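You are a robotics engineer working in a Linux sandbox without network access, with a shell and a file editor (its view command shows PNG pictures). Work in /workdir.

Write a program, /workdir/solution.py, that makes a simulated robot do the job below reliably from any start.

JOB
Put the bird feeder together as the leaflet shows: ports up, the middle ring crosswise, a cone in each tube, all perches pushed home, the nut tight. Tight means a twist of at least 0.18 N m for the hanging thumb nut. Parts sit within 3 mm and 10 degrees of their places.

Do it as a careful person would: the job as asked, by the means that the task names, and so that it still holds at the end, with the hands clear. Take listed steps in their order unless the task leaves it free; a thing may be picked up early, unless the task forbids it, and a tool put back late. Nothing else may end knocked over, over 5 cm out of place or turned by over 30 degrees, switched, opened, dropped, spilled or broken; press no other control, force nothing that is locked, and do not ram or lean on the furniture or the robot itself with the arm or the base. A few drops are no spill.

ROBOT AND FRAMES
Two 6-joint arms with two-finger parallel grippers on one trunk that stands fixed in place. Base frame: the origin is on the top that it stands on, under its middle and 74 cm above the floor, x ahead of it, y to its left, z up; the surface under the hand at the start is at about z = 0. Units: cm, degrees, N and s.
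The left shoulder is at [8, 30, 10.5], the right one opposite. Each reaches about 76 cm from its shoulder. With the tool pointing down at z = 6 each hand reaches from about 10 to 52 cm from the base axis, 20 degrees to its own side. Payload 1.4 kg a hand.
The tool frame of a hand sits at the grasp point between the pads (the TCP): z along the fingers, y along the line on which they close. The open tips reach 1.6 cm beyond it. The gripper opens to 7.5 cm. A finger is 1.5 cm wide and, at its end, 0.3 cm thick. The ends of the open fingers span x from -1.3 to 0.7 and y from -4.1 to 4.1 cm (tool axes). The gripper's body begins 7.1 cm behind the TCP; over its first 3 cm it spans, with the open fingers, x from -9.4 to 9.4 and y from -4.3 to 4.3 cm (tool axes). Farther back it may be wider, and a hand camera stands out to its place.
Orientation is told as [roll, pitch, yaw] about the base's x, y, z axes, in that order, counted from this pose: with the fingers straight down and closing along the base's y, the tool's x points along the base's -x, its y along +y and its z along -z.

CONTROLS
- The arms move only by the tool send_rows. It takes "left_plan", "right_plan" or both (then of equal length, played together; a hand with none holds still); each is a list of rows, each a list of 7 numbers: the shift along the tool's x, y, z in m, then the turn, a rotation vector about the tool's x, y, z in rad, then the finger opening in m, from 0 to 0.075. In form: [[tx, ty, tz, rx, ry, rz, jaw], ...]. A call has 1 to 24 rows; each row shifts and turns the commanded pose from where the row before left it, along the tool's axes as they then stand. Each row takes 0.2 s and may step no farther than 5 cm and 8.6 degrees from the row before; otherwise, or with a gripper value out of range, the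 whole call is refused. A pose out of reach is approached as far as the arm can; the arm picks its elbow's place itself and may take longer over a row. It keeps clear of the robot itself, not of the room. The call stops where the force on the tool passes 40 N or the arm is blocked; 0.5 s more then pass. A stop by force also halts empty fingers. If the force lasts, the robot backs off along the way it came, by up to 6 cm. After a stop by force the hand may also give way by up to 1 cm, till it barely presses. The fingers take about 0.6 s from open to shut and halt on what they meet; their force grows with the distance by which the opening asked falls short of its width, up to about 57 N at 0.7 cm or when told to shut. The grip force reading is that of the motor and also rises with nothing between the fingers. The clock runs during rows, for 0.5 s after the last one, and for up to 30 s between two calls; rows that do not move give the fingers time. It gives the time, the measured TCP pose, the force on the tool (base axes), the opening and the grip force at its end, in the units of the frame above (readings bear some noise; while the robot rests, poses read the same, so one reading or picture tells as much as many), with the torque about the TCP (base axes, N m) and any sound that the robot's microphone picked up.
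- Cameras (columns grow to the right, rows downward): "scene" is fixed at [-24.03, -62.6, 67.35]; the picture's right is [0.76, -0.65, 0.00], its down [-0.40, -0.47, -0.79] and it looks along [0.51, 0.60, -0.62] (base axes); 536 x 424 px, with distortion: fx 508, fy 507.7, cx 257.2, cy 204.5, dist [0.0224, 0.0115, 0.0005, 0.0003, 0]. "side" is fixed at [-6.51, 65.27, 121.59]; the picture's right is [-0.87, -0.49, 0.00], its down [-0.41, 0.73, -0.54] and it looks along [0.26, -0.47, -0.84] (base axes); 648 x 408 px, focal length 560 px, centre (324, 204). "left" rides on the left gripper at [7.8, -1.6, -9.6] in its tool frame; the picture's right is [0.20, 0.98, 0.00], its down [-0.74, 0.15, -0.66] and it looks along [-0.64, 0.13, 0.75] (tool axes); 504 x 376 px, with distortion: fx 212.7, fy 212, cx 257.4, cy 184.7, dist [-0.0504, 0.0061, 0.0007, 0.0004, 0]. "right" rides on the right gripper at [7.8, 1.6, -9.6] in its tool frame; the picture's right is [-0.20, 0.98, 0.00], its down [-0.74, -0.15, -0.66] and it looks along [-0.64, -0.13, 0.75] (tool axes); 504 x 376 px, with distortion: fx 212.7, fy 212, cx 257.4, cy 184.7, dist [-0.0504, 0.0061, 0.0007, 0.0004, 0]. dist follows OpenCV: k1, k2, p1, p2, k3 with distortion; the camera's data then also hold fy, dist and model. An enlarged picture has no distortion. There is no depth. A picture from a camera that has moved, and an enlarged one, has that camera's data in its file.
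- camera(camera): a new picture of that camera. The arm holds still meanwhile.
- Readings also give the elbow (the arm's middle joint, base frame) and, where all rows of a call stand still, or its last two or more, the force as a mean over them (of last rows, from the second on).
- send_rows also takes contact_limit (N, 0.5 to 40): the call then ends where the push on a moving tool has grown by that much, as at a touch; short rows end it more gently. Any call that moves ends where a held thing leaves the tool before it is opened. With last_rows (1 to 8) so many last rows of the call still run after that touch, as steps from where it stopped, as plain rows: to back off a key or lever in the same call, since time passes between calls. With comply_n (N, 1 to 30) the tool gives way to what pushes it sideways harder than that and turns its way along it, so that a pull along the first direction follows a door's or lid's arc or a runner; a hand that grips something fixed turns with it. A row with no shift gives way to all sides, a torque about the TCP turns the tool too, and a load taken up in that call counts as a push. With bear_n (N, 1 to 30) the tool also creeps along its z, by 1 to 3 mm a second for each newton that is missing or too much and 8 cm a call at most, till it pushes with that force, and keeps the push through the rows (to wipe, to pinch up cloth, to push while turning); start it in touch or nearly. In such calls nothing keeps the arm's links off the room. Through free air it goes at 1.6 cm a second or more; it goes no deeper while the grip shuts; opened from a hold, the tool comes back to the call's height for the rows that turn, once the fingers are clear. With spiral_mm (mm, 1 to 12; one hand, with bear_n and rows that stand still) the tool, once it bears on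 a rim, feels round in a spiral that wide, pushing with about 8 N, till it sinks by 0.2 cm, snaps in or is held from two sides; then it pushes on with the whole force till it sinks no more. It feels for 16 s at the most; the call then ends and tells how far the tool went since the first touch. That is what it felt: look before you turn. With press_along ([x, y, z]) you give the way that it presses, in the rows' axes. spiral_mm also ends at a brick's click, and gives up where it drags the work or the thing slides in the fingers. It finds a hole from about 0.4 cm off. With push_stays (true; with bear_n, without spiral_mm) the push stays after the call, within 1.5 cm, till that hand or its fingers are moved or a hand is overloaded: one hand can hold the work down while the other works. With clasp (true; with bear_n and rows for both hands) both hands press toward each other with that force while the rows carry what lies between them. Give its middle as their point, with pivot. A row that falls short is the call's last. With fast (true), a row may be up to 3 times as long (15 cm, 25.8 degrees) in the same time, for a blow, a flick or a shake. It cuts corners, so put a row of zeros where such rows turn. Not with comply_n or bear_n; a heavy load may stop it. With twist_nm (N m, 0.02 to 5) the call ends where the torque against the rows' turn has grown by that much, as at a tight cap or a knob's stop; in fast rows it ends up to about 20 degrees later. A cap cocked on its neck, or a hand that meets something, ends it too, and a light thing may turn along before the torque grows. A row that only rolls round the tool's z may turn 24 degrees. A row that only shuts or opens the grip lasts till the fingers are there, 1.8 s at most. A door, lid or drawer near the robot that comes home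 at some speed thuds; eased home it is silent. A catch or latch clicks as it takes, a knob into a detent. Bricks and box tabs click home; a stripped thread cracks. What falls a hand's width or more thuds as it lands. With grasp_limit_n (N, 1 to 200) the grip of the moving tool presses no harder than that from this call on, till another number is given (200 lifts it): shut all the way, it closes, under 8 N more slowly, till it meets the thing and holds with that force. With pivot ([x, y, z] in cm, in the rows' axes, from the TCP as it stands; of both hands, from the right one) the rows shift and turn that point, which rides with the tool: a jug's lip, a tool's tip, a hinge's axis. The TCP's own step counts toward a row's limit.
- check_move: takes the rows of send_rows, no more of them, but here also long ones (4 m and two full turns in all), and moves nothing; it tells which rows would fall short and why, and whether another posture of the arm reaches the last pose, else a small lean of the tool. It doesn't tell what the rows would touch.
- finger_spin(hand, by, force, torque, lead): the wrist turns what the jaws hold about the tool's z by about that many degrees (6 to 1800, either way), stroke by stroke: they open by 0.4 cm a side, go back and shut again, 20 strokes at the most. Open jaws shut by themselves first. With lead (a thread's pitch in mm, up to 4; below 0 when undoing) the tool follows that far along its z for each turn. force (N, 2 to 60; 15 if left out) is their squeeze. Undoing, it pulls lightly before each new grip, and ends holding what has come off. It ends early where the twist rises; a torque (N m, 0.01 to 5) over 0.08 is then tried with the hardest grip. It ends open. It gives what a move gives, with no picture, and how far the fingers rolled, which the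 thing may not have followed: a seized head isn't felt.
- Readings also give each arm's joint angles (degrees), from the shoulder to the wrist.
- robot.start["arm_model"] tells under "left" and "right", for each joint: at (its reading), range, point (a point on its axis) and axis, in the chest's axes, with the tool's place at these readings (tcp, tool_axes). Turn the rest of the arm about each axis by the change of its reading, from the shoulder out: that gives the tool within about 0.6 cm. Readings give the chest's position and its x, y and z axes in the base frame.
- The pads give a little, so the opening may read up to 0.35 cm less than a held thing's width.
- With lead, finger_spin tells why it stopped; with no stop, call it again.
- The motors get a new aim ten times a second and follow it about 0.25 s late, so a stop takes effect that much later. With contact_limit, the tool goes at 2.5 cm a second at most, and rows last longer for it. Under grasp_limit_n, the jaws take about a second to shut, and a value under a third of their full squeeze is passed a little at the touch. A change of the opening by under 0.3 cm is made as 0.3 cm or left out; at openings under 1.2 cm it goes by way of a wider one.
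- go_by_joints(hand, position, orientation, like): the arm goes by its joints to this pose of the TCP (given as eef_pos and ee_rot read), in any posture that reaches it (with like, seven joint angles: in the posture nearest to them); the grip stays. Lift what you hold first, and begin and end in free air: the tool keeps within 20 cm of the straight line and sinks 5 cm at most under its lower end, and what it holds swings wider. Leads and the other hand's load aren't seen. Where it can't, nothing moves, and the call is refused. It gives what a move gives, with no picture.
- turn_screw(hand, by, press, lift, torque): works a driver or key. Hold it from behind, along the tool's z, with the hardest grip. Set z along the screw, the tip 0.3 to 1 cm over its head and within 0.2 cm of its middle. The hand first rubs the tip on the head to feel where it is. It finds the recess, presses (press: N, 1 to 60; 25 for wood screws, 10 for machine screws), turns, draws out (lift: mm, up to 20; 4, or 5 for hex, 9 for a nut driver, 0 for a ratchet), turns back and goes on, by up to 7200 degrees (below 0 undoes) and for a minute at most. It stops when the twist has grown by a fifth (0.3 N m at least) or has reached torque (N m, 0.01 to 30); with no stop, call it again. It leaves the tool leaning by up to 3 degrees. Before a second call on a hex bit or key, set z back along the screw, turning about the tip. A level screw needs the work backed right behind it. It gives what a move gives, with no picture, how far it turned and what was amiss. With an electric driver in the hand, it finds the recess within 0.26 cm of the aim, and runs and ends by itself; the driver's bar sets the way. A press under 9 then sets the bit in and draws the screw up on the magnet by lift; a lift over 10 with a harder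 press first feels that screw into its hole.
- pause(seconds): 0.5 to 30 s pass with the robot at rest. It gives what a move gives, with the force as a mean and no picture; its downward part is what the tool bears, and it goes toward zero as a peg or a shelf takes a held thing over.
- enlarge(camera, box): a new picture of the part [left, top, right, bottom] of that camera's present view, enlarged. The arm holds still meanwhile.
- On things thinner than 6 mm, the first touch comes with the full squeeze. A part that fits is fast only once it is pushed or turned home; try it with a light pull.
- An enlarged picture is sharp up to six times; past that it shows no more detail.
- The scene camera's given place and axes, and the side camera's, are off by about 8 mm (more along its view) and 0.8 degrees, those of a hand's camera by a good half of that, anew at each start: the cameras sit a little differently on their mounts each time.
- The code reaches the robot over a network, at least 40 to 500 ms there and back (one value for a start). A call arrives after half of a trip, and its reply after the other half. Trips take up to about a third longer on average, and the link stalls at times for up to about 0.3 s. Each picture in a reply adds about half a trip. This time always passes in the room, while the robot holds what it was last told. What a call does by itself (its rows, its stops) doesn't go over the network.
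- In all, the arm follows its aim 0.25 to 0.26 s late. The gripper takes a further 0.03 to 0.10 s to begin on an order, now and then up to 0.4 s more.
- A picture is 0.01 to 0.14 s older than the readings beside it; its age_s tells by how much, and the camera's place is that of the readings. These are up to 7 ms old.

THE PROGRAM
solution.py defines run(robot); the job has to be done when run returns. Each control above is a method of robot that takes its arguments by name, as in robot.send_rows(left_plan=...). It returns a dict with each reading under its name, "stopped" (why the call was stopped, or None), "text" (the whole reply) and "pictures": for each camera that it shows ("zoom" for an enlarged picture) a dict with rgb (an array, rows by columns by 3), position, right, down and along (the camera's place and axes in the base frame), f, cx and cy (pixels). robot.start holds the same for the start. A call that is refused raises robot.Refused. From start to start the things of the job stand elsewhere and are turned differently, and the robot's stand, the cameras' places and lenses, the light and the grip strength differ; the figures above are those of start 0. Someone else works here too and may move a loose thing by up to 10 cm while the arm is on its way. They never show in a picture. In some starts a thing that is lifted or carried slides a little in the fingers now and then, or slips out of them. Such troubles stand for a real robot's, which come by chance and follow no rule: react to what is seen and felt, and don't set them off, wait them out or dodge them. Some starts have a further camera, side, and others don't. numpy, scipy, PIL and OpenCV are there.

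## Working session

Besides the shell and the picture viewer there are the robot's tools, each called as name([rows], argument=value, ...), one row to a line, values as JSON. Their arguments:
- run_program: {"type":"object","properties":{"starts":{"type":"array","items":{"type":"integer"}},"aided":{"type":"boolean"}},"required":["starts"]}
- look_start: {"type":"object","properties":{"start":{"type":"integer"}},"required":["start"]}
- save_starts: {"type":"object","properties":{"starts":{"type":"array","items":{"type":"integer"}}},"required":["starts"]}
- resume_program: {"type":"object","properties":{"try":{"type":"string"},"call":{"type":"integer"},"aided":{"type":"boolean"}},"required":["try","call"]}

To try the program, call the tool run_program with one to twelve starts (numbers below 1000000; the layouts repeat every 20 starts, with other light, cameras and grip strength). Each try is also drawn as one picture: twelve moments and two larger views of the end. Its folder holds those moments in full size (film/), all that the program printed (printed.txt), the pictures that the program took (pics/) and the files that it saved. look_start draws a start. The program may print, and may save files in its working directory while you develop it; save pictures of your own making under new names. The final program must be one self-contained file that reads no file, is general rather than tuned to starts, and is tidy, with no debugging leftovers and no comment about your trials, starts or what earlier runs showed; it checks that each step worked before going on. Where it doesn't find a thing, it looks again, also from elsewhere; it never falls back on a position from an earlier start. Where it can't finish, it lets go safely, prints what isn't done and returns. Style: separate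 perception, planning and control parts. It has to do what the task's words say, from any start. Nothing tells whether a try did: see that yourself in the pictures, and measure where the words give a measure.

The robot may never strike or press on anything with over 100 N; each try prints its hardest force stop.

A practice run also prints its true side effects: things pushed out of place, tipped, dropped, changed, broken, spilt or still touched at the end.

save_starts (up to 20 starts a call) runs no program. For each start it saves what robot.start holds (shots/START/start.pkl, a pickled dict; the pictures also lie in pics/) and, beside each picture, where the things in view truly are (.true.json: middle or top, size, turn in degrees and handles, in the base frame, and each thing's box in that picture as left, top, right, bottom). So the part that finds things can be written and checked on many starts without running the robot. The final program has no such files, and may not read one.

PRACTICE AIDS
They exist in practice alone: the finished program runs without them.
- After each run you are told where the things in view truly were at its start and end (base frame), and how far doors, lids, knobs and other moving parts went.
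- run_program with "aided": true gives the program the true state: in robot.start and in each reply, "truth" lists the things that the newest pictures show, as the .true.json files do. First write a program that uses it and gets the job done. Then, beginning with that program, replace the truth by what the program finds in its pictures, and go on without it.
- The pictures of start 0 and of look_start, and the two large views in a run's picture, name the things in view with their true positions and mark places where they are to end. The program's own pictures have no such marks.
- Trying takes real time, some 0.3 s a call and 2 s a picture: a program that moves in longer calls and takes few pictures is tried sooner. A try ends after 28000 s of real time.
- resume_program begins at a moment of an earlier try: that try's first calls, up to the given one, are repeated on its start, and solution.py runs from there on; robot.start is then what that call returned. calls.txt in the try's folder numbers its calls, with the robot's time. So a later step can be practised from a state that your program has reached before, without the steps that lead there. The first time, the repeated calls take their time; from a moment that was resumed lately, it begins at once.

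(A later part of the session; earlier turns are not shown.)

```bash
cd /workdir; cat src/00_head.py src/10_geometry.py src/15_shapes.py src/17_parts.py
```

```text
"""Assembles the bird feeder with two arms. Lengths are in cm, poses are 4 x 4 matrices."""
import copy
import itertools
from dataclasses import dataclass, field
from functools import cached_property

import cv2
import numpy as np
from scipy.spatial import ConvexHull, cKDTree
from scipy.spatial.distance import cdist
from scipy.spatial.transform import Rotation


# ======================================================================================
# Geometry and kinematics
# ======================================================================================

X, Y, Z = np.eye(3)
FINGERS_DOWN = np.diag([-1.0, 1.0, -1.0, 1.0])
JOINTS = [0, 1, 3, 4, 5, 6]         # the six real joints among the seven readings
UPRIGHT_ARM = np.radians([0, 0, 90, 90, 90, 0])
HAND_WEIGHT_AT = (-4, 0, -14)
SAG_PER_CM = np.array([0, 0.01, 0.017, 0.03, 0.075, 0])
norm = np.linalg.norm


def unit(v):
    return v / np.maximum(norm(v, axis=-1, keepdims=True), 1e-12)


def rotation(vector):
    return cv2.Rodrigues(np.asarray(vector, float))[0]


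def rotation_vector(matrix):
    return Rotation.from_matrix(matrix).as_rotvec()


def make_pose(matrix=np.eye(3), position=(0, 0, 0)):
    pose = np.eye(4)
    pose[:3, :3], pose[:3, 3] = matrix, position
    return pose


def shift(vector):
    return make_pose(position=vector)


def turn(axis, degrees):
    return make_pose(rotation(np.radians(degrees) * axis))


def inverse(pose):
    return make_pose(pose[:3, :3].T, -pose[:3, :3].T @ pose[:3, 3])


def transform(pose, points):
    return np.asarray(points) @ pose[:3, :3].T + pose[:3, 3]


def nudged(pose, step):
    """The pose shifted by step[:3] and turned about its own origin by step[3:] (outer axes)."""
    return make_pose(rotation(step[3:]) @ pose[:3, :3], pose[:3, 3] + step[:3])


def difference(goal, pose):
    """The step that nudges pose to goal."""
    return np.r_[goal[:3, 3] - pose[:3, 3], rotation_vector(goal[:3, :3] @ pose[:3, :3].T)]


def orthonormal(columns):
    u, _, v = np.linalg.svd(np.transpose(columns))
    return u @ v


def heading(vector):
    return np.degrees(np.arctan2(vector[1], vector[0]))


def direction(degrees):
    return turn(Z, degrees)[:3, 0]


def wrapped(degrees, period=360):
    return (degrees + period / 2) % period - period / 2


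def angle_between(a, b):
    return np.degrees(np.arccos(np.clip(unit(a) @ unit(b), -1, 1)))


def hand_pose(position, azimuth, tilt):
    """A tool that closes level and leans from straight down toward the azimuth."""
    return shift(position) @ turn(Z, azimuth) @ turn(Y, -tilt) @ FINGERS_DOWN


class Chain:
    """Kinematics of one arm, kept for its upper arm upright and its fingers straight down."""

    def __init__(self, model, chest):
        self.zero = np.radians(model["at"])[JOINTS]
        self.low, self.high = np.radians(model["range"])[JOINTS].T
        self.points = np.array(model["point"])[JOINTS] + chest
        self.axes = unit(np.array(model["axis"])[JOINTS])
        self.tool = make_pose(orthonormal(model["tool_axes"]), np.array(model["tcp"]) + chest)
        self.tool, self.points, self.axes = self.links(UPRIGHT_ARM)
        self.zero = UPRIGHT_ARM

    def move(self, change):
        """Stands the whole arm elsewhere."""
        self.points, self.tool = transform(change, self.points), change @ self.tool
        self.axes = self.axes @ change[:3, :3].T

    def links(self, q):
        """The tool's pose, a point on each joint's axis, and those axes."""
        matrix, origin = np.eye(3), np.zeros(3)
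        points, axes = np.empty((2, 6, 3))
        for i, angle in enumerate(q - self.zero):
            points[i], axes[i] = matrix @ self.points[i] + origin, matrix @ self.axes[i]
            matrix = matrix @ rotation(self.axes[i] * angle)
            origin = points[i] - matrix @ self.points[i]
        return make_pose(matrix, origin) @ self.tool, points, axes

    def forward(self, q):
        return self.links(q)[0]

    def jacobian(self, q, rider=np.eye(4)):
        """The pose of a frame that rides on the tool, and how each joint nudges it."""
        pose, points, axes = self.links(q)
        pose = pose @ rider
        return pose, np.vstack([np.cross(axes, pose[:3, 3] - points).T, axes.T])

    def sag(self, q):
        """How far the hand's weight bends each joint beyond its motor."""
        levers = -self.jacobian(q, shift(HAND_WEIGHT_AT))[1][2]
        return np.radians(SAG_PER_CM * levers)

    def solve(self, goal, seed):
        """Joint angles near the seed that give the pose, limits aside; None if there are none."""
        q, scale = np.array(seed, float), np.array([0.05, 0.05, 0.05, 1, 1, 1])
        for _ in range(25):
            pose, jacobian = self.jacobian(q)
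            error, jacobian = difference(goal, pose) * scale, jacobian * scale[:, None]
            if norm(error) < 2e-5:
                return q
            step = np.linalg.solve(jacobian.T @ jacobian + 1e-4 * np.eye(6), jacobian.T @ error)
            q += step * min(1, 0.6 / np.abs(step).max())
        return None

    def margin(self, q):
        """Degrees left to the nearest joint limit."""
        return np.degrees(min((q - self.low).min(), (self.high - q).min()))

    def reach(self, goal, margin=2):
        """Elbow-up joint angles for the pose, or None if it is out of reach."""
        foot, shoulder, elbow, wrist, cross, _ = self.points
        drop = wrist[2] - cross[2]
        centre = transform(goal @ inverse(self.tool), wrist - drop * Z) - foot
        swing = turn(Z, heading(centre))[:3, :3]
        bend = swing.T @ goal[:3, :3] @ self.tool[:3, :3].T
        pitch = np.arctan2(bend[0, 2], bend[2, 2])
        roll, spin = np.arcsin(np.clip(-bend[1, 2], -1, 1)), np.arctan2(bend[1, 0], bend[1, 1])
        span = centre @ swing + drop * rotation(pitch * Y)[:, 2] + foot - shoulder
        span, upper, fore = (complex(v[2], v[0]) for v in (span, elbow - shoulder, wrist - elbow))
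        cosine = (abs(span) ** 2 + abs(upper) ** 2 - abs(fore) ** 2) / (2 * abs(span * upper))
        if abs(cosine) > 0.99:
            return None
        lean = np.angle(span / upper) - np.arccos(cosine)
        slope = np.angle((span - upper * np.exp(1j * lean)) / fore)
        angles = [np.radians(heading(centre)), lean, slope - lean, pitch - slope, roll, spin]
        q = self.zero + np.sum(self.axes * [Z, Y, Y, Y, X, Z], 1) * angles
        return self.solve(goal, q) if self.margin(q) >= margin else None


# ======================================================================================
# Shapes
# ======================================================================================

def loft(loops):
    """Triangles that join loops of points: anticlockwise ones, from the bottom up, face outward."""
    lower, upper = np.array(loops[:-1], float), np.array(loops[1:], float)
    a, b, c, d = lower, np.roll(lower, -1, 1), np.roll(upper, -1, 1), upper
    return np.concatenate([np.stack([a, b, c], 2), np.stack([a, c, d], 2)]).reshape(-1, 3, 3)


def lathe(profile, sides=32):
    """A line of (radius, height), with the material on its left, swept round the z axis."""
    circle = np.exp(2j * np.pi * np.arange(sides) / sides) * (1 + 2 / sides ** 2)
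    return loft([[(r * point.real, r * point.imag, z) for point in circle] for r, z in profile])


def blocks(levels):
    """Joins rectangles, each given as (least x, most x, least y, most y, height)."""
    return loft([[(x0, y0, z), (x1, y0, z), (x1, y1, z), (x0, y1, z)]
                 for x0, x1, y0, y1, z in levels])


def square_bar(profile):
    return blocks([(-half, half, -half, half, z) for half, z in profile])


class Shape:
    """A surface of triangles, with the points at which a camera may see edges on it."""

    def __init__(self, *pieces, spacing=0.25):
        faces = np.concatenate(pieces)
        normals = np.cross(faces[:, 1] - faces[:, 0], faces[:, 2] - faces[:, 0])
        areas = norm(normals, axis=1) / 2
        self.faces, self.normals = faces[areas > 1e-9], unit(normals[areas > 1e-9])
        self.areas = areas[areas > 1e-9]
        sides = {}
        for face, normal in zip(self.faces.round(6).tolist(), self.normals):
            for a, b in itertools.combinations(map(tuple, face), 2):
                sides.setdefault((b, a) if (b, a) in sides else (a, b), []).append(normal)
        marks = []
        for ends, beside in sides.items():
            a, b = np.array(ends)
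            first, second = beside[0], beside[-1] if len(beside) > 1 else np.zeros(3)
            if first @ second < 0.9999:
                count = int(norm(b - a) / spacing) + 1
                marks += [(a + (b - a) * (k + 0.5) / count, unit(b - a), first, second)
                          for k in range(count)]
        self.marks, self.tangents, *self.beside = np.transpose(marks, (1, 0, 2))
        self.creased = np.sum(self.beside[0] * self.beside[1], 1) < 0.6

    def outline(self, eye):
        """Indices of the marks that are creases or contours when seen from there."""
        first, second = (np.sum(normals * (eye - self.marks), 1) > 0 for normals in self.beside)
        return np.flatnonzero((first != second) | (self.creased & first))

    def hides(self, points, eye):
        """Which of the points it hides from the eye."""
        corners = self.faces - eye
        corners = corners[np.sum(corners[:, 0] * self.normals, 1) < -1e-4]
        rays = points - eye
        rays = (rays - 0.06 * unit(rays)).T.astype(np.float32)
        shares = np.linalg.inv(corners).transpose(2, 0, 1).astype(np.float32) @ rays
        return np.any((shares.min(0) >= 0) & (shares.sum(0) > 1), axis=0)

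    def sample(self, count):
        """Points spread over the surface."""
        chance = np.random.default_rng(0)
        chosen = np.searchsorted(np.cumsum(self.areas), (np.arange(count) + 0.5) / count * self.areas.sum())
        return np.einsum("nk,nkd->nd", chance.dirichlet(np.ones(3), count), self.faces[chosen])


# ======================================================================================
# The parts of the kit and the hand
# ======================================================================================

SOCKET_HEIGHT, SOCKET_MOUTH, SOCKET_DEPTH = 0.93, 4.3, 1.45
PERCH_LENGTH = 6.4
ROD_TOP, BOSS_TOP, DISH_RADIUS = 24.7, 2.0, 7.08
RECESS = 0.6                            # how deep a tube sits in a ring
OPEN = 7.5


def ring_shape():
    pieces = [lathe([(2.64, 0), (2.85, 0), (2.85, 3), (2.64, 3), (2.64, 2.4), (2.2, 2.4),
                     (2.2, 0.6), (2.64, 0.6), (2.64, 0)]),
              square_bar([(0.44, 0.6), (0.79, 0.6), (0.79, 2.4), (0.44, 2.4), (0.44, 0.6)])]
    socket = np.concatenate([square_bar([(0.67, 2.7), (0.67, 4.27), (0, 4.27)]),
                             lathe([(0.42, 4.28), (0, 4.28)], 20)]) - SOCKET_HEIGHT * X
    port = lathe([(1, 2.92), (0, 2.92)], 20) * [0.47, 0.77, 1] - 2.27 * X
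    return Shape(*pieces, *(transform(turn(Z, side) @ turn(Y, 90), piece)
                            for side in (0, 180) for piece in (socket, port)))


@dataclass(eq=False)
class Kind:
    """A sort of part. Its frame has z along its axis and the origin in the middle of its foot."""
    name: str
    count: int
    shape: Shape
    width: float                        # where the fingers take it
    grip: float                         # height of the finger tips over its foot
    squeeze: float                      # N
    colour: tuple                       # least and most (hue, saturation, value)
    tilts: tuple = (56,)                # of the hand that brings it down the rod
    period: int = 1                     # turned by so many degrees about its axis, it looks the same
    rests: tuple = (np.eye(4),)         # the ways in which it may lie on a level, the usual one first

    @property
    def height(self):
        return self.shape.faces[..., 2].max()

    @property
    def radius(self):
        return self.shape.faces[..., 1].max()

    @property
    def middle(self):
        return self.height / 2 * Z

    @property
    def span(self):
        return max(self.radius, self.height / 2)

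    @cached_property
    def points(self):
        return np.r_[self.shape.sample(int(2 * self.shape.areas.sum())), self.shape.marks[::12]]


GREEN = (115, 0.26, 0.05), (179, 1, 0.62)
BASE = Kind("base", 1, Shape(
    lathe([(0, 0), (6.5, 0), (DISH_RADIUS, 1.6), (6.77, 1.6), (6.27, 0.4), (2.84, 0.4),
           (2.84, BOSS_TOP), (2.5, BOSS_TOP), (2.5, 2.47), (0, 2.47)], 40),
    square_bar([(0.38, 2.47), (0.38, 20.93), (0.2, 21.72)]),
    lathe([(0.29, 20.93), (0.29, 24.56), (0.18, ROD_TOP), (0, ROD_TOP)], 16), spacing=0.2),
    0.8, 10, 20, GREEN, period=90)
RING = Kind("ring", 3, ring_shape(), 5.7, 1.55, 25, GREEN, period=180)
CONE = Kind("cone", 3, Shape(lathe([(0.61, 0), (1.5, 0), (1.5, 0.22), (0.94, 1.1), (0.94, 2.6),
                                    (0.61, 2.6), (0.61, 0)])),
            1.9, 1.55, 20, ((42, 0.5, 0.45), (66, 1, 1)))
TUBE = Kind("tube", 3, Shape(lathe([(2.22, 0), (2.49, 0), (2.49, 3.8), (2.22, 3.8), (2.22, 0)])),
            5.0, 1.9, 15, ((0, 0, 0.3), (360, 0.4, 1)))
PERCH = Kind("perch", 6, Shape(lathe([(0, 0), (0.29, 0), (0.4, 0.11), (0.4, PERCH_LENGTH - 0.11),
                                      (0.29, PERCH_LENGTH), (0, PERCH_LENGTH)], 16)),
             0.8, 4.5, 200, ((15, 0.12, 0.5), (55, 0.65, 1)),
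             rests=tuple(shift((-PERCH_LENGTH / 2, 0, z)) @ turn(Y, 90) for z in (1.6, 0.4)))
ROOF = Kind("roof", 1, Shape(lathe([(0.6, 1.9), (6.26, 0), (6.26, 0.12), (1.2, 1.92), (1.2, 3.5),
                                    (0.6, 3.5), (0.6, 1.9)], 40), spacing=0.4),
            2.4, 2.2, 30, ((3, 0.38, 0.2), (27, 1, 1)), (30, 40, 50))
WASHER = Kind("washer", 1, Shape(lathe([(0.35, 0), (1.1, 0), (1.1, 0.8), (0.35, 0.8), (0.35, 0)]),
                                 spacing=0.12),
              2.2, 0.15, 15, ((0, 0, 0), (360, 0.4, 0.33)), (30, 38, 45))
NUT = Kind("nut", 1, Shape(lathe([(0.33, 0), (0.62, 0), (0.62, 0.4), (1.31, 0.4), (1.31, 1.6),
                                  (0.33, 1.6), (0.33, 0)]), spacing=0.15),
           2.7, 0.55, 25, ((33, 0.45, 0.15), (85, 1, 1)), (30, 38, 45))
LOOSE_KINDS = (ROOF, RING, CONE, PERCH, NUT, WASHER, TUBE)     # the plainest to see first


@dataclass(eq=False)
class Part:
    kind: Kind
    pose: np.ndarray                    # in the room, or in the frame of its carrier
    carrier: object = None              # the arm or the part that it rides on

    @property
    def place(self):
        return self.pose if self.carrier is None else self.carrier.place @ self.pose

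    @property
    def middle(self):
        return transform(self.place, self.kind.middle)

    @property
    def points(self):
        return transform(self.place, self.kind.points)

    def rides_on(self, thing):
        return self is thing or self.carrier is thing or (
            isinstance(self.carrier, Part) and self.carrier.rides_on(thing))


TRAY_FLOOR, TRAY_RIM = 0.4, 1.0


class Scene:
    """What is known of the room."""

    def __init__(self, arms, base):
        self.arms, self.base = arms, base
        self.parts = [base]
        self.trays = []                 # the corners of each, anticlockwise
        self.fixtures = np.zeros((0, 3))    # points on whatever else stands about

    def inside_trays(self, points):
        """How far each point is inside a tray's outline."""
        depth = np.full(len(points), -99.0)
        for corners in self.trays:
            inward = unit(np.roll(corners, -1, 0) - corners)[:, ::-1] * [-1, 1]
            depth = np.maximum(depth, (points[:, :2] @ inward.T - np.sum(corners * inward, 1)).min(1))
        return depth

    def level(self, points):
        return TRAY_FLOOR * (self.inside_trays(points) > 0)

    def rested(self, kind, pose):
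        """The nearest pose in which such a part lies still."""
        middle = transform(pose, kind.middle)
        spot, options = middle * (1, 1, 0) + self.level(middle[None]) * Z, []
        for rest in kind.rests:
            along = 0 if abs(rest[2, 2]) > 0.99 else 2
            options.append(shift(spot) @ turn(Z, heading(pose[:3, along]) - heading(rest[:3, along])) @ rest)
        return min(options, key=lambda option: norm(option[:3, 2:] - pose[:3, 2:]))

    def tray_points(self):
        """Points on the trays' rims and on the forks in which the perches lie."""
        rims = [np.linspace((*a, TRAY_RIM - 0.1), (*b, TRAY_RIM - 0.1), 60)
                for corners in self.trays for a, b in zip(corners, np.roll(corners, 1, 0))]
        forks = list(itertools.product((-2.6, -2.2, 2.2, 2.6), (-0.65, 0.65), (-0.9, -0.1)))
        return np.concatenate([np.zeros((0, 3))] + rims + [
            transform(shift(part.middle) @ turn(Z, heading(part.place[:3, 2])), forks)
            for part in self.parts if part.kind is PERCH and part.middle[2] > 1.5])

    def vacant(self, point, room):
        """Whether the point is that far from all known parts that lie about."""
        for part in self.parts:
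            x, y, z = transform(inverse(part.place), point) - part.kind.middle
            if max(np.hypot(x, y) - part.kind.radius, abs(z) - part.kind.height / 2) < room:
                return False
        return True

    def points_of(self, thing):
        """Points on the thing, if it is a part, and on all that rides on it."""
        return np.concatenate([np.zeros((0, 3))] + [p.points for p in self.parts if p.rides_on(thing)])


FINGER = blocks([(-9.5, 0.6, 0.53, 2.39, -6.15), (-9.5, 0.6, 0.45, 2.39, -5.0),
                 (-5.25, 0.6, 0.33, 1.66, -3.15), (-3.15, 0.58, 0.18, 0.8, -1.0),
                 (-0.68, 0.56, 0.0, 0.34, 1.58)])
FINGERS = {1: Shape(FINGER, spacing=0.15), -1: Shape(FINGER[:, ::-1] * [1, -1, 1], spacing=0.15)}
PALM = Shape(blocks([(-4.4, -4.4, 0, 0, -20), (-7.3, -1.5, -2.9, 2.9, -20), (-9.4, 0.7, -4.3, 4.3, -9),
                     (-9.4, 0.7, -4.3, 4.3, -6.2), (-4.4, -4.4, 0, 0, -6.2)]))


def hand_shapes(tool, opening):
    """The (shape, pose) that make up a hand."""
    return [(finger, tool @ shift(side * opening / 2 * Y)) for side, finger in FINGERS.items()] + [
        (PALM, tool)]
```

```bash
cd /workdir; cat src/20_camera.py src/30_fit.py src/40_find.py
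```

```text
# ======================================================================================
# Perception: pictures and the calibration of the arms
# ======================================================================================

def doubt(shifts, degrees):
    """How far a pose may be off, along and about three axes."""
    return np.r_[np.ones(3) * shifts, np.radians(np.ones(3) * degrees)]


CAMERA_DOUBT = doubt(0.7, 0.4)
VIEW_DOUBT = doubt(0.07, 0.15)
SURE = doubt(0.003, 0.01)


class View:
    """A picture with its lens and the pose of its camera (x right, y down, z ahead)."""

    def __init__(self, picture):
        self.rgb = np.ascontiguousarray(picture["rgb"], np.uint8)
        self.size = np.array(self.rgb.shape[1::-1])
        self.focal = np.array([picture["f"], picture.get("fy", picture["f"])], float)
        self.centre = np.array([picture["cx"], picture["cy"]], float) - 0.5
        self.lens = np.array(picture.get("dist", np.zeros(5)), float)
        axes = orthonormal([picture["right"], picture["down"], picture["along"]])
        self.pose = make_pose(axes, picture["position"])
        self.hand = self.q = None       # the arm that carries the camera, and its joint readings
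        self.blinds = []                # (shape, pose) of the fingers when it was taken
        self._ridges = {}

    @property
    def eye(self):
        return self.pose[:3, 3]

    def move(self, change):
        self.pose = change @ self.pose
        self.blinds = [(shape, change @ pose) for shape, pose in self.blinds[:3]] + self.blinds[3:]

    def project(self, points):
        local = (np.asarray(points) - self.eye) @ self.pose[:3, :3]
        depth = np.maximum(local[..., 2], 1e-3)
        x, y = np.clip(local[..., 0] / depth, -3, 3), np.clip(local[..., 1] / depth, -3, 3)
        k1, k2, p1, p2, k3 = self.lens
        r2 = x * x + y * y
        radial = 1 + r2 * (k1 + r2 * (k2 + r2 * k3))
        bent = [x * radial + 2 * p1 * x * y + p2 * (r2 + 2 * x * x),
                y * radial + 2 * p2 * x * y + p1 * (r2 + 2 * y * y)]
        return np.stack(bent, -1) * self.focal + self.centre

    def local_rays(self, pixels):
        bent = (np.reshape(pixels, (-1, 1, 2)) - self.centre) / self.focal
        flat = cv2.undistortPointsIter(bent, np.eye(3), self.lens, None, None, (3, 30, 1e-9))
        return unit(np.c_[flat[:, 0], np.ones(len(flat))])

    def on_level(self, pixels, height):
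        """Where the pixels' rays meet the level plane at that height."""
        rays = self.local_rays(pixels) @ self.pose[:3, :3].T
        return self.eye + rays * ((height - self.eye[2]) / np.minimum(rays[:, 2:], -1e-3))

    def shows(self, pixels, border=0):
        return np.all((pixels >= border) & (pixels <= self.size - 1 - border), axis=-1)

    def frame(self, points):
        """The part of the picture, of its own proportions, that holds the points."""
        pixels = np.clip(self.project(points), 0, self.size)
        half = self.size / 2 * np.clip(((np.ptp(pixels, axis=0) + 30) / self.size).max(), 1 / 6, 1)
        middle = np.clip((pixels.min(0) + pixels.max(0)) / 2, half, self.size - half)
        return [int(round(edge)) for edge in (*(middle - half), *(middle + half))]

    @cached_property
    def hsv(self):
        return cv2.cvtColor(cv2.GaussianBlur(np.float32(self.rgb / 255), (0, 0), 1), cv2.COLOR_RGB2HSV)

    @cached_property
    def free(self):
        """1 for each pixel that the camera's own fingers leave free, else 0."""
        free = np.ones(self.rgb.shape[:2], np.float32)
        for shape, pose in self.blinds[:2]:
            for corners in self.project(transform(pose, shape.faces)):
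                cv2.fillConvexPoly(free, np.int32(corners), 0)
        return cv2.erode(free, np.ones((5, 5)))

    @cached_property
    def edges(self):
        """Each pixel's colour gradient, as its size times (cos, sin) of twice its direction."""
        smooth = cv2.GaussianBlur(np.float32(self.rgb + 8.0) ** 0.7, (0, 0), 1.0)
        smooth = smooth @ np.float32([[0.6, 0.6, 0.6], [1.4, -1.4, 0], [0.8, 0.8, -1.6]]).T
        right, down = cv2.Scharr(smooth, -1, 1, 0), cv2.Scharr(smooth, -1, 0, 1)
        doubled = np.dstack([np.sum(right ** 2 - down ** 2, 2), 2 * np.sum(right * down, 2)])
        return doubled / np.sqrt(norm(doubled, axis=2, keepdims=True) + 1e-6)

    @cached_property
    def grain(self):
        """The strength of edges that are mere noise."""
        return max(2.5 * np.percentile(norm(self.edges[::3, ::3], axis=2), 20), 5)

    def ridges(self, width):
        """The crests of the edges, of strength 1 at most, fading off over so many pixels."""
        width = max(1, round(width))
        if width not in self._ridges:
            size = norm(self.edges, axis=2)
            angle = np.arctan2(self.edges[..., 1], self.edges[..., 0]) / 2
            slopes = [np.int16(size * along) for along in (np.cos(angle), np.sin(angle))]
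            crest = cv2.Canny(*slopes, 1.5 * self.grain, 2.5 * self.grain, L2gradient=True) > 0
            crest[0, 0] = True
            gap, nearest = cv2.distanceTransformWithLabels(np.uint8(~crest), cv2.DIST_L2, 3,
                                                           labelType=cv2.DIST_LABEL_PIXEL)
            crests = self.edges[crest] / (size[crest, None] + 0.5 * self.grain)
            fading = np.exp(-0.25 * (gap[..., None] / width) ** 2)
            self._ridges[width] = np.float32(crests[nearest - 1] * fading)
        return self._ridges[width]


def find_features(view):
    """Rays (camera axes) and descriptors of the picture's features."""
    grey = cv2.cvtColor(view.rgb, cv2.COLOR_RGB2GRAY)
    points, descriptors = cv2.SIFT_create(1200, contrastThreshold=0.02).detectAndCompute(grey, None)
    if len(points) < 2:
        return np.zeros((0, 3)), np.zeros((0, 128))
    rays = view.local_rays(np.array([point.pt for point in points]) - 0.25)
    return rays, np.sqrt(descriptors / descriptors.sum(1, keepdims=True))


def match_features(first, second):
    """Pairs of rays that see the same spot of the room from two places."""
    if min(len(first[0]), len(second[0])) < 20:
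        return None
    likeness = first[1] @ second[1].T
    best = likeness.argmax(1)
    gaps = np.sqrt(np.maximum(2 - 2 * np.partition(likeness, -2, axis=1)[:, -2:], 0))
    sure = (gaps[:, 1] < 0.8 * gaps[:, 0]) & (likeness.argmax(0)[best] == np.arange(len(best)))
    sure &= norm(first[0] - second[0][best], axis=1) > 0.015       # not riding with the camera
    a, b = first[0][sure], second[0][best[sure]]
    if len(a) < 14:
        return None
    _, fits = cv2.findEssentialMat(a[:, :2] / a[:, 2:], b[:, :2] / b[:, 2:], np.eye(3),
                                   cv2.RANSAC, 0.999, 0.006, 300)
    if fits is None or fits.sum() < 12:
        return None
    return a[fits[:, 0] > 0], b[fits[:, 0] > 0]


def epipolar_system(pose_a, pose_b, rays_a, rays_b, scale):
    """Normal equations in two cameras' steps that bring matched rays to meet, and their misses."""
    a, b = rays_a @ pose_a[:3, :3].T, rays_b @ pose_b[:3, :3].T
    baseline = pose_b[:3, 3] - pose_a[:3, 3]
    across_a, across_b = np.cross(baseline, a), np.cross(baseline, b)
    size = np.sqrt(np.sum(across_a ** 2 + across_b ** 2, 1, keepdims=True))
    miss = np.sum(across_a * b, 1, keepdims=True) / size
    by_shift = np.cross(a, b) - miss / size * (np.cross(a, across_a) + np.cross(b, across_b))
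    weight = 1 / np.hypot(2 * scale, 2 * miss)
    rows = np.c_[-by_shift, np.cross(across_b, a), by_shift, np.cross(b, across_a)] * weight / size
    return rows.T @ rows, rows.T @ (miss * weight)[:, 0], miss[:, 0]


def match_views(views):
    """(first view, second view, matched rays) for all pairs of views that overlap."""
    features = [find_features(view) for view in views]
    pairs = [(i, j, match_features(features[i], features[j]))
             for i, j in itertools.combinations(range(len(views)), 2)]
    return [(i, j, rays) for i, j, rays in pairs if rays is not None]


def calibrate_arms(arms, views, pairs):
    """Finds what the readings of each arm are off by, such that all the hands' views agree.

    Returns, for each arm, the joints' offsets, the camera's pose on the tool and the shift of the
    arm's foot; None if the pictures don't tell.
    """
    if len(pairs) < len(views):
        return None
    arm_doubt = np.r_[np.radians([2, 1, 1, 4, 4, 4]), CAMERA_DOUBT, [1.5, 1.5, 0.4]]
    play = np.radians([0.1, 0.05, 0.05, 0.05, 0.1, 0.1])
    stiffness = np.r_[np.tile(arm_doubt, len(arms)), np.tile(play, len(views))] ** -2
    values = np.zeros(len(stiffness))
    by_arm, by_view = values[:15 * len(arms)].reshape(-1, 15), values[15 * len(arms):].reshape(-1, 6)
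    for scale in np.r_[np.geomspace(0.05, 0.0015, 12), [0.0015] * 12]:
        poses, chain_rule = [], np.zeros((len(views), 6, len(values)))
        for i, view in enumerate(views):
            k = [arm.name for arm in arms].index(view.hand)
            chain, mount = arms[k].motors, nudged(arms[k].camera, by_arm[k, 6:12])
            q = view.q + by_arm[k, :6] + chain.sag(view.q) + by_view[i]
            pose, by_joint = chain.jacobian(q, mount)
            poses.append(shift(by_arm[k, 12:]) @ pose)
            by_mount = np.kron(np.eye(2), pose[:3, :3] @ mount[:3, :3].T)
            chain_rule[i, :, 15 * k:15 * k + 15] = np.c_[by_joint, by_mount, np.eye(6, 3)]
            chain_rule[i, :, 15 * len(arms) + 6 * i:][:, :6] = by_joint
        curvature, slope, misses = np.zeros((6 * len(views),) * 2), np.zeros(6 * len(views)), []
        for i, j, rays in pairs:
            block, pull, miss = epipolar_system(poses[i], poses[j], *rays, scale)
            places = np.r_[6 * i:6 * i + 6, 6 * j:6 * j + 6]
            curvature[np.ix_(places, places)] += block
            slope[places] += pull
            misses.append(miss)
        chain_rule = chain_rule.reshape(-1, len(values))
        values -= np.linalg.solve(chain_rule.T @ curvature @ chain_rule + np.diag(stiffness),
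                                  chain_rule.T @ slope + stiffness * values)
    print("cal", len(pairs), np.degrees(np.median(np.abs(np.concatenate(misses)))).round(3), np.degrees(by_view.std(0)), *[f"\n   {np.degrees(v[:6])} {v[6:9]} {np.degrees(v[9:12])} {v[12:]}" for v in by_arm])  # DEV
    if np.median(np.abs(np.concatenate(misses))) > 0.003:
        return None
    return [(v[:6], nudged(arm.camera, v[6:12]), v[12:]) for arm, v in zip(arms, by_arm)]


def triangulate(views, pairs):
    """The spots of the room where matched rays meet at a fair angle."""
    spots = []
    for i, j, rays in pairs:
        a, b = rays[0] @ views[i].pose[:3, :3].T, rays[1] @ views[j].pose[:3, :3].T
        baseline, normal = views[j].eye - views[i].eye, np.cross(a, b)
        depth = np.sum(np.cross(baseline, b) * normal, 1) / np.sum(normal ** 2, 1)
        good = (norm(normal, axis=1) > 0.2) & (depth > 12) & (np.abs(unit(normal) @ baseline) < 0.3)
        spots.append((views[i].eye + a * depth[:, None])[good])
    return np.concatenate(spots)


# ======================================================================================
# Perception: fitting shapes to the edges in pictures
# ======================================================================================

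@dataclass(eq=False)
class Guess:
    """Where a shape is thought to be. Its doubt counts along the given axes."""
    shape: Shape
    pose: np.ndarray
    doubt: np.ndarray
    axes: np.ndarray = field(default_factory=lambda: np.eye(3))
    support: float = 0.0                # the share of its edges that the pictures show


def unhidden(points, view, blinds):
    """Which points are in the picture with none of the (shape, pose) in front of them."""
    seen = view.shows(view.project(points), 2) & ((points - view.eye) @ view.pose[:3, 2] > 1)
    for shape, pose in blinds:
        back = inverse(pose)
        seen[seen] = ~shape.hides(transform(back, points[seen]), transform(back, view.eye))
    return seen


def visible_marks(shape, pose, view, others=(), most=400):
    marks = shape.outline(transform(inverse(pose), view.eye))
    marks = marks[view.shows(view.project(transform(pose, shape.marks[marks])))]
    marks = np.random.default_rng(0).permutation(marks)[:most]
    blinds = [*view.blinds, *others, (shape, pose)]
    return marks[unhidden(transform(pose, shape.marks[marks]), view, blinds)]


def project_marks(shape, pose, marks, view):
    """Their places, their pixels, the edges' normals there, and the pixels along these per cm."""
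    points, tangents = transform(pose, shape.marks[marks]), shape.tangents[marks] @ pose[:3, :3].T
    pixels = view.project(points)
    normals = unit(view.project(points + 0.01 * tangents) - pixels)[:, ::-1] * [1, -1]
    across = unit(np.cross(points - view.eye, tangents))
    gain = np.sum((view.project(points + 0.01 * across) - pixels) * normals, 1) / 0.01
    return points, pixels, normals, across * gain[:, None]


def read_pixels(image, pixels):
    return cv2.remap(image, pixels.astype(np.float32), None, cv2.INTER_LINEAR)


def edge_strength(edges, pixels, normals):
    """For rows of pixels, each row with one normal: how strong an edge runs across it."""
    doubled = np.c_[normals[:, 0] ** 2 - normals[:, 1] ** 2, 2 * normals[:, 0] * normals[:, 1]]
    return np.einsum("nkd,nd->nk", read_pixels(edges, pixels), doubled)


def nearest_edges(view, pixels, normals, reach):
    """How many pixels along each normal the likeliest edge lies, and how sure that is."""
    span = np.ceil(min(2.5 * reach.max(), 40)) + 1
    steps = np.arange(-span, span + 1)
    across = pixels[:, None] + steps[:, None] * normals[:, None]
    along = normals[:, None, ::-1] * [1, -1]
    line = sum(edge_strength(view.edges, across + k * along, normals) for k in (-2.5, 0, 2.5)) / 2
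    before, here, after = line[:, :-2], line[:, 1:-1], line[:, 2:]
    peak = (here >= before) & (here > after) & (here > view.grain)
    offsets = steps[1:-1] + (after - before) / np.where(peak, 4 * here - 2 * before - 2 * after, 1e9)
    sureness = np.where(peak, 1 - view.grain / np.maximum(here, view.grain), 0)
    sureness *= np.exp(-0.5 * (offsets / reach[:, None]) ** 2)
    best = np.arange(len(pixels)), sureness.argmax(1)
    return offsets[best], sureness[best]


def fit(guesses, views, reach=0.15, view_doubts=None):
    """Moves the guesses till their edges lie on those in the views, from about reach cm off."""
    bodies = [*guesses, *views]
    starts = [body.pose for body in bodies]
    axes = [np.kron(np.eye(2), guess.axes) for guess in guesses] + [np.eye(6)] * len(views)
    view_doubts = view_doubts or [VIEW_DOUBT if len(views) > 1 else SURE] * len(views)
    stiffness = np.concatenate([guess.doubt for guess in guesses] + view_doubts) ** -2
    steps = np.zeros((len(bodies), 6))
    pairs = list(itertools.product(enumerate(guesses), enumerate(views, len(guesses))))
    for lap, slack in enumerate(np.r_[np.geomspace(reach, 0.02, 9), 0.02, 0.02, 0.02]):
        if lap % 6 == 0:
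            marks = [visible_marks(guess.shape, guess.pose, view,
                                   [(other.shape, other.pose) for other in guesses if other is not guess])
                     for (_, guess), (_, view) in pairs]
        curvature, slope = np.diag(stiffness), -stiffness * steps.ravel()
        found, sought = np.zeros((2, len(guesses)))
        for ((i, guess), (j, view)), chosen in zip(pairs, marks):
            if len(chosen) < 3:
                continue
            points, pixels, normals, gains = project_marks(guess.shape, guess.pose, chosen, view)
            spread = np.hypot(slack * norm(gains, axis=1), 0.9)
            offsets, sureness = nearest_edges(view, pixels, normals, spread)
            rows = np.zeros((len(chosen), *steps.shape))
            rows[:, i] = np.c_[gains, np.cross(points - guess.pose[:3, 3], gains)] @ axes[i]
            rows[:, j] = -np.c_[gains, np.cross(points - view.eye, gains)]
            rows = rows.reshape(len(chosen), -1)
            weighted = rows.T * sureness / spread ** 2 * min(1, 60 / len(chosen))
            curvature, slope = curvature + weighted @ rows, slope + weighted @ offsets
            found[i], sought[i] = found[i] + sureness.sum(), sought[i] + len(chosen)
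        steps += np.linalg.solve(curvature, slope).reshape(steps.shape)
        for body, start, frame, step in zip(bodies, starts, axes, steps):
            body.pose = nudged(start, frame @ step)
    for guess, share in zip(guesses, found / np.maximum(sought, 20)):
        guess.support = share
    DEV.fit(guesses, views, marks)  # DEV
    for view, start in zip(views, starts[len(guesses):]):
        view.pose = start


def scan(shape, pose, views, offsets, blur, most=150):
    """How well the shape's edges meet those in the views when it is shifted by each offset."""
    total, count = np.zeros(len(offsets)), 0
    for view in views:
        marks = visible_marks(shape, pose, view, most=most)
        if len(marks) > 2:
            points, _, normals, gains = project_marks(shape, pose, marks, view)
            ridges = view.ridges(blur * np.median(norm(gains, axis=1)))
            strength = edge_strength(ridges, view.project(points[:, None] + offsets), normals)
            total, count = total + np.sum(np.maximum(strength, 0) ** 2, 0), count + len(marks)
    return total / max(count, 20)


def lattice(first, second, radius, step):
    """Offsets on a square grid along two directions."""
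    ticks = np.arange(-int(radius / step), int(radius / step) + 1) * step
    return (ticks[:, None, None] * first + ticks[:, None] * second).reshape(-1, 3)



# ======================================================================================
# Perception: finding the things
# ======================================================================================

CELL = 0.25
TABLE = np.dstack([*np.mgrid[4:62:CELL, -76:76:CELL], np.zeros((232, 608))])
TEAL = (165, 0.08, 0.45), (205, 0.34, 1)
STANDING = doubt([0.5, 0.5, 0.15], [1, 1, 8])


def coloured(view, colour):
    """1 for each pixel of that colour, else 0."""
    return np.float32(cv2.inRange(view.hsv, *map(np.float32, colour)) > 0)


def colour_map(views, colour, height):
    """For each cell of the table, the share of the views that show the colour at that height."""
    cells, votes, weights = TABLE + height * Z, 0, 0
    for view in views:
        pixels, rays = view.project(cells), view.eye - cells
        weight = read_pixels(view.free, pixels) * (-rays @ view.pose[:3, 2] > 1)
        weight *= np.maximum(rays[..., 2], 0) / norm(rays, axis=2) ** 3 * view.focal[0] ** 2
        votes, weights = votes + weight * read_pixels(coloured(view, colour), pixels), weights + weight
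    return np.float32(votes / (weights + 2))


def spot_dish(views):
    """Roughly where the base stands, by its wide green dish; None if no view shows it."""
    window = round(1.4 * DISH_RADIUS / CELL)
    share = cv2.blur(colour_map(views, BASE.colour, 1.2), (window, window))
    share[(TABLE[..., 0] < 12) | (TABLE[..., 0] > 52) | (np.abs(TABLE[..., 1]) > 45)] = 0
    print("dish", share.max())  # DEV
    return TABLE.reshape(-1, 3)[share.argmax()] if share.max() > 0.45 else None


def find_trays(views):
    """The corners of each tray, anticlockwise."""
    teal = np.uint8(colour_map(views, TEAL, TRAY_RIM - 0.2) > 0.5)
    teal = cv2.morphologyEx(teal, cv2.MORPH_CLOSE, np.ones((3, 3)))
    trays = []
    for outline in cv2.findContours(teal.T.copy(), cv2.RETR_EXTERNAL, cv2.CHAIN_APPROX_SIMPLE)[0]:
        if cv2.contourArea(outline) * CELL ** 2 > 300:
            trays.append(TABLE[0, 0, :2] + CELL * cv2.boxPoints(cv2.minAreaRect(outline)))
    return trays


def colour_spots(kind, views):
    """Places where something of the kind's colour and size lies, the likeliest first."""
    share = colour_map(views, kind.colour, TRAY_FLOOR + transform(kind.rests[0], kind.middle)[2])
    wider = round((2 * kind.radius + 1.5) / CELL)
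    share = cv2.morphologyEx(share, cv2.MORPH_TOPHAT, np.ones((wider, wider)))
    share = cv2.GaussianBlur(share, (0, 0), 0.5 * kind.span / CELL)
    peaks = (share == cv2.dilate(share, np.ones((9, 9)))) & (share > 0.25 * kind.radius / kind.span)
    return TABLE[peaks][np.argsort(-share[peaks])]


def best_views(views, point, count):
    """The views that show the point in most detail."""
    showing = [view for view in views if unhidden(point[None], view, view.blinds)[0]]
    return sorted(showing, key=lambda view: norm(point - view.eye) / view.focal[0])[:count]


def match_near(kind, rests, spot, views, radius):
    """The pose within radius of the spot whose edges the views show best, and how well."""
    step = np.clip(kind.radius / 6, 0.2, 0.3)
    offsets, best = lattice(X, Y, radius, step), (0, shift(spot))
    for rest in rests:
        upright = abs(rest[2, 2]) > 0.99
        for yaw in range(0, kind.period if upright else 180 if kind is PERCH else 360, 10):
            pose = shift(spot) @ turn(Z, yaw) @ rest
            scores = scan(kind.shape, pose, views, offsets, 0.6 * step)
            best = max(best, (scores.max(), shift(offsets[scores.argmax()]) @ pose), key=lambda b: b[0])
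    return best


def seek(kind, views, scene, spots, radius, most, rests=None):
    """Guesses at parts of the kind near the spots, apart from the known parts, the best first."""
    matches = []
    for spot in spots + scene.level(spots)[:, None] * Z:
        if scene.vacant(spot + Z, -radius):
            matches.append(match_near(kind, rests or kind.rests[:1], spot,
                                      best_views(views, spot + Z, 4), radius))
    found = []
    for score, pose in sorted(matches, key=lambda match: -match[0]):
        middle = transform(pose, kind.middle)
        apart = all(norm(transform(other.pose, kind.middle) - middle) > 1.5 * kind.radius for other in found)
        if len(found) < most and apart and scene.vacant(middle, 0.5 * kind.radius):
            found.append(Guess(kind.shape, pose, STANDING))
            fit(found[-1:], best_views(views, middle, 5))
            found[-1].score = score  # DEV
    return sorted(found, key=lambda guess: -guess.support)


def find_leaflet(spots):
    """Points all over the upright board that most of the high spots lie on; None without one."""
    spots = spots[(spots[:, 2] > 3) & (spots[:, 2] < 35) & (spots[:, 0] > 35) & (spots[:, 0] < 75)]
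    chance, best = np.random.default_rng(0), spots[:0]
    for _ in range(300 * (len(spots) > 60)):
        a, b, c = chance.choice(spots, 3, replace=False)
        normal = unit(np.cross(b - a, c - a))
        if abs(normal[0]) > 0.6:
            best = max(best, spots[np.abs((spots - a) @ normal) < 0.7], key=len)
    if len(best) < 60:
        return None
    normal = np.linalg.svd(best - best.mean(0), full_matrices=False)[2][2]
    across = unit(np.cross(Z, normal))
    up = np.cross(normal, across)
    foot = best.mean(0) - up * best.mean(0)[2] / up[2]
    left, right = np.percentile((best - foot) @ across, [2, 98])
    print("leaflet", len(spots), len(best), foot, up, left, right)  # DEV
    return np.array([foot + a * across + b * up
                     for a in np.arange(left - 6, right + 7, 1.5) for b in np.arange(0, 36, 1.5)])


def find_base(views, spot):
    """A guess at the base near that spot, free to lean."""
    views = list({*best_views(views, spot + Z, 5), *best_views(views, spot + 22 * Z, 4)})
    guess = Guess(BASE.shape, match_near(BASE, BASE.rests, spot, views, 2)[1], doubt(1, [2, 2, 8]))
    fit([guess], views, 0.4)
    return guess


def relate(part, target, own_view, other_view, play):
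    """Sees a held part and its target in two views: that of its own hand and that of the other.

    The two arms' reckonings differ a little, so the target is told in that of the part's arm.
    Returns the guesses at both.
    """
    offsets = np.mgrid[-7:8, -7:8, -7:8].reshape(3, -1).T * 0.12
    scores = (scan(part.kind.shape, part.place, [other_view], offsets, 0.07)
              + scan(target.kind.shape, target.place, [own_view], -offsets, 0.07))
    offset = offsets[np.argmax(scores * (1 - 0.3 * np.sum(offsets ** 2, 1)))]
    other_view.move(shift(-offset))
    sight = unit(part.place[:3, 3] - own_view.eye)
    axes = np.linalg.svd(sight[None])[2].T
    guesses = [Guess(part.kind.shape, part.place, doubt([0.2, 0.015, 0.015], [0.2, 1.5, 1.5]), axes),
               Guess(target.kind.shape, shift(-offset) @ target.place, doubt(0.3, play))]
    fit(guesses, [own_view, other_view], 0.08, [SURE, doubt(0.3, 0.4)])
    print("      relate", offset, scores.max().round(2), np.array([g.support for g in guesses]))  # DEV
    return guesses
```

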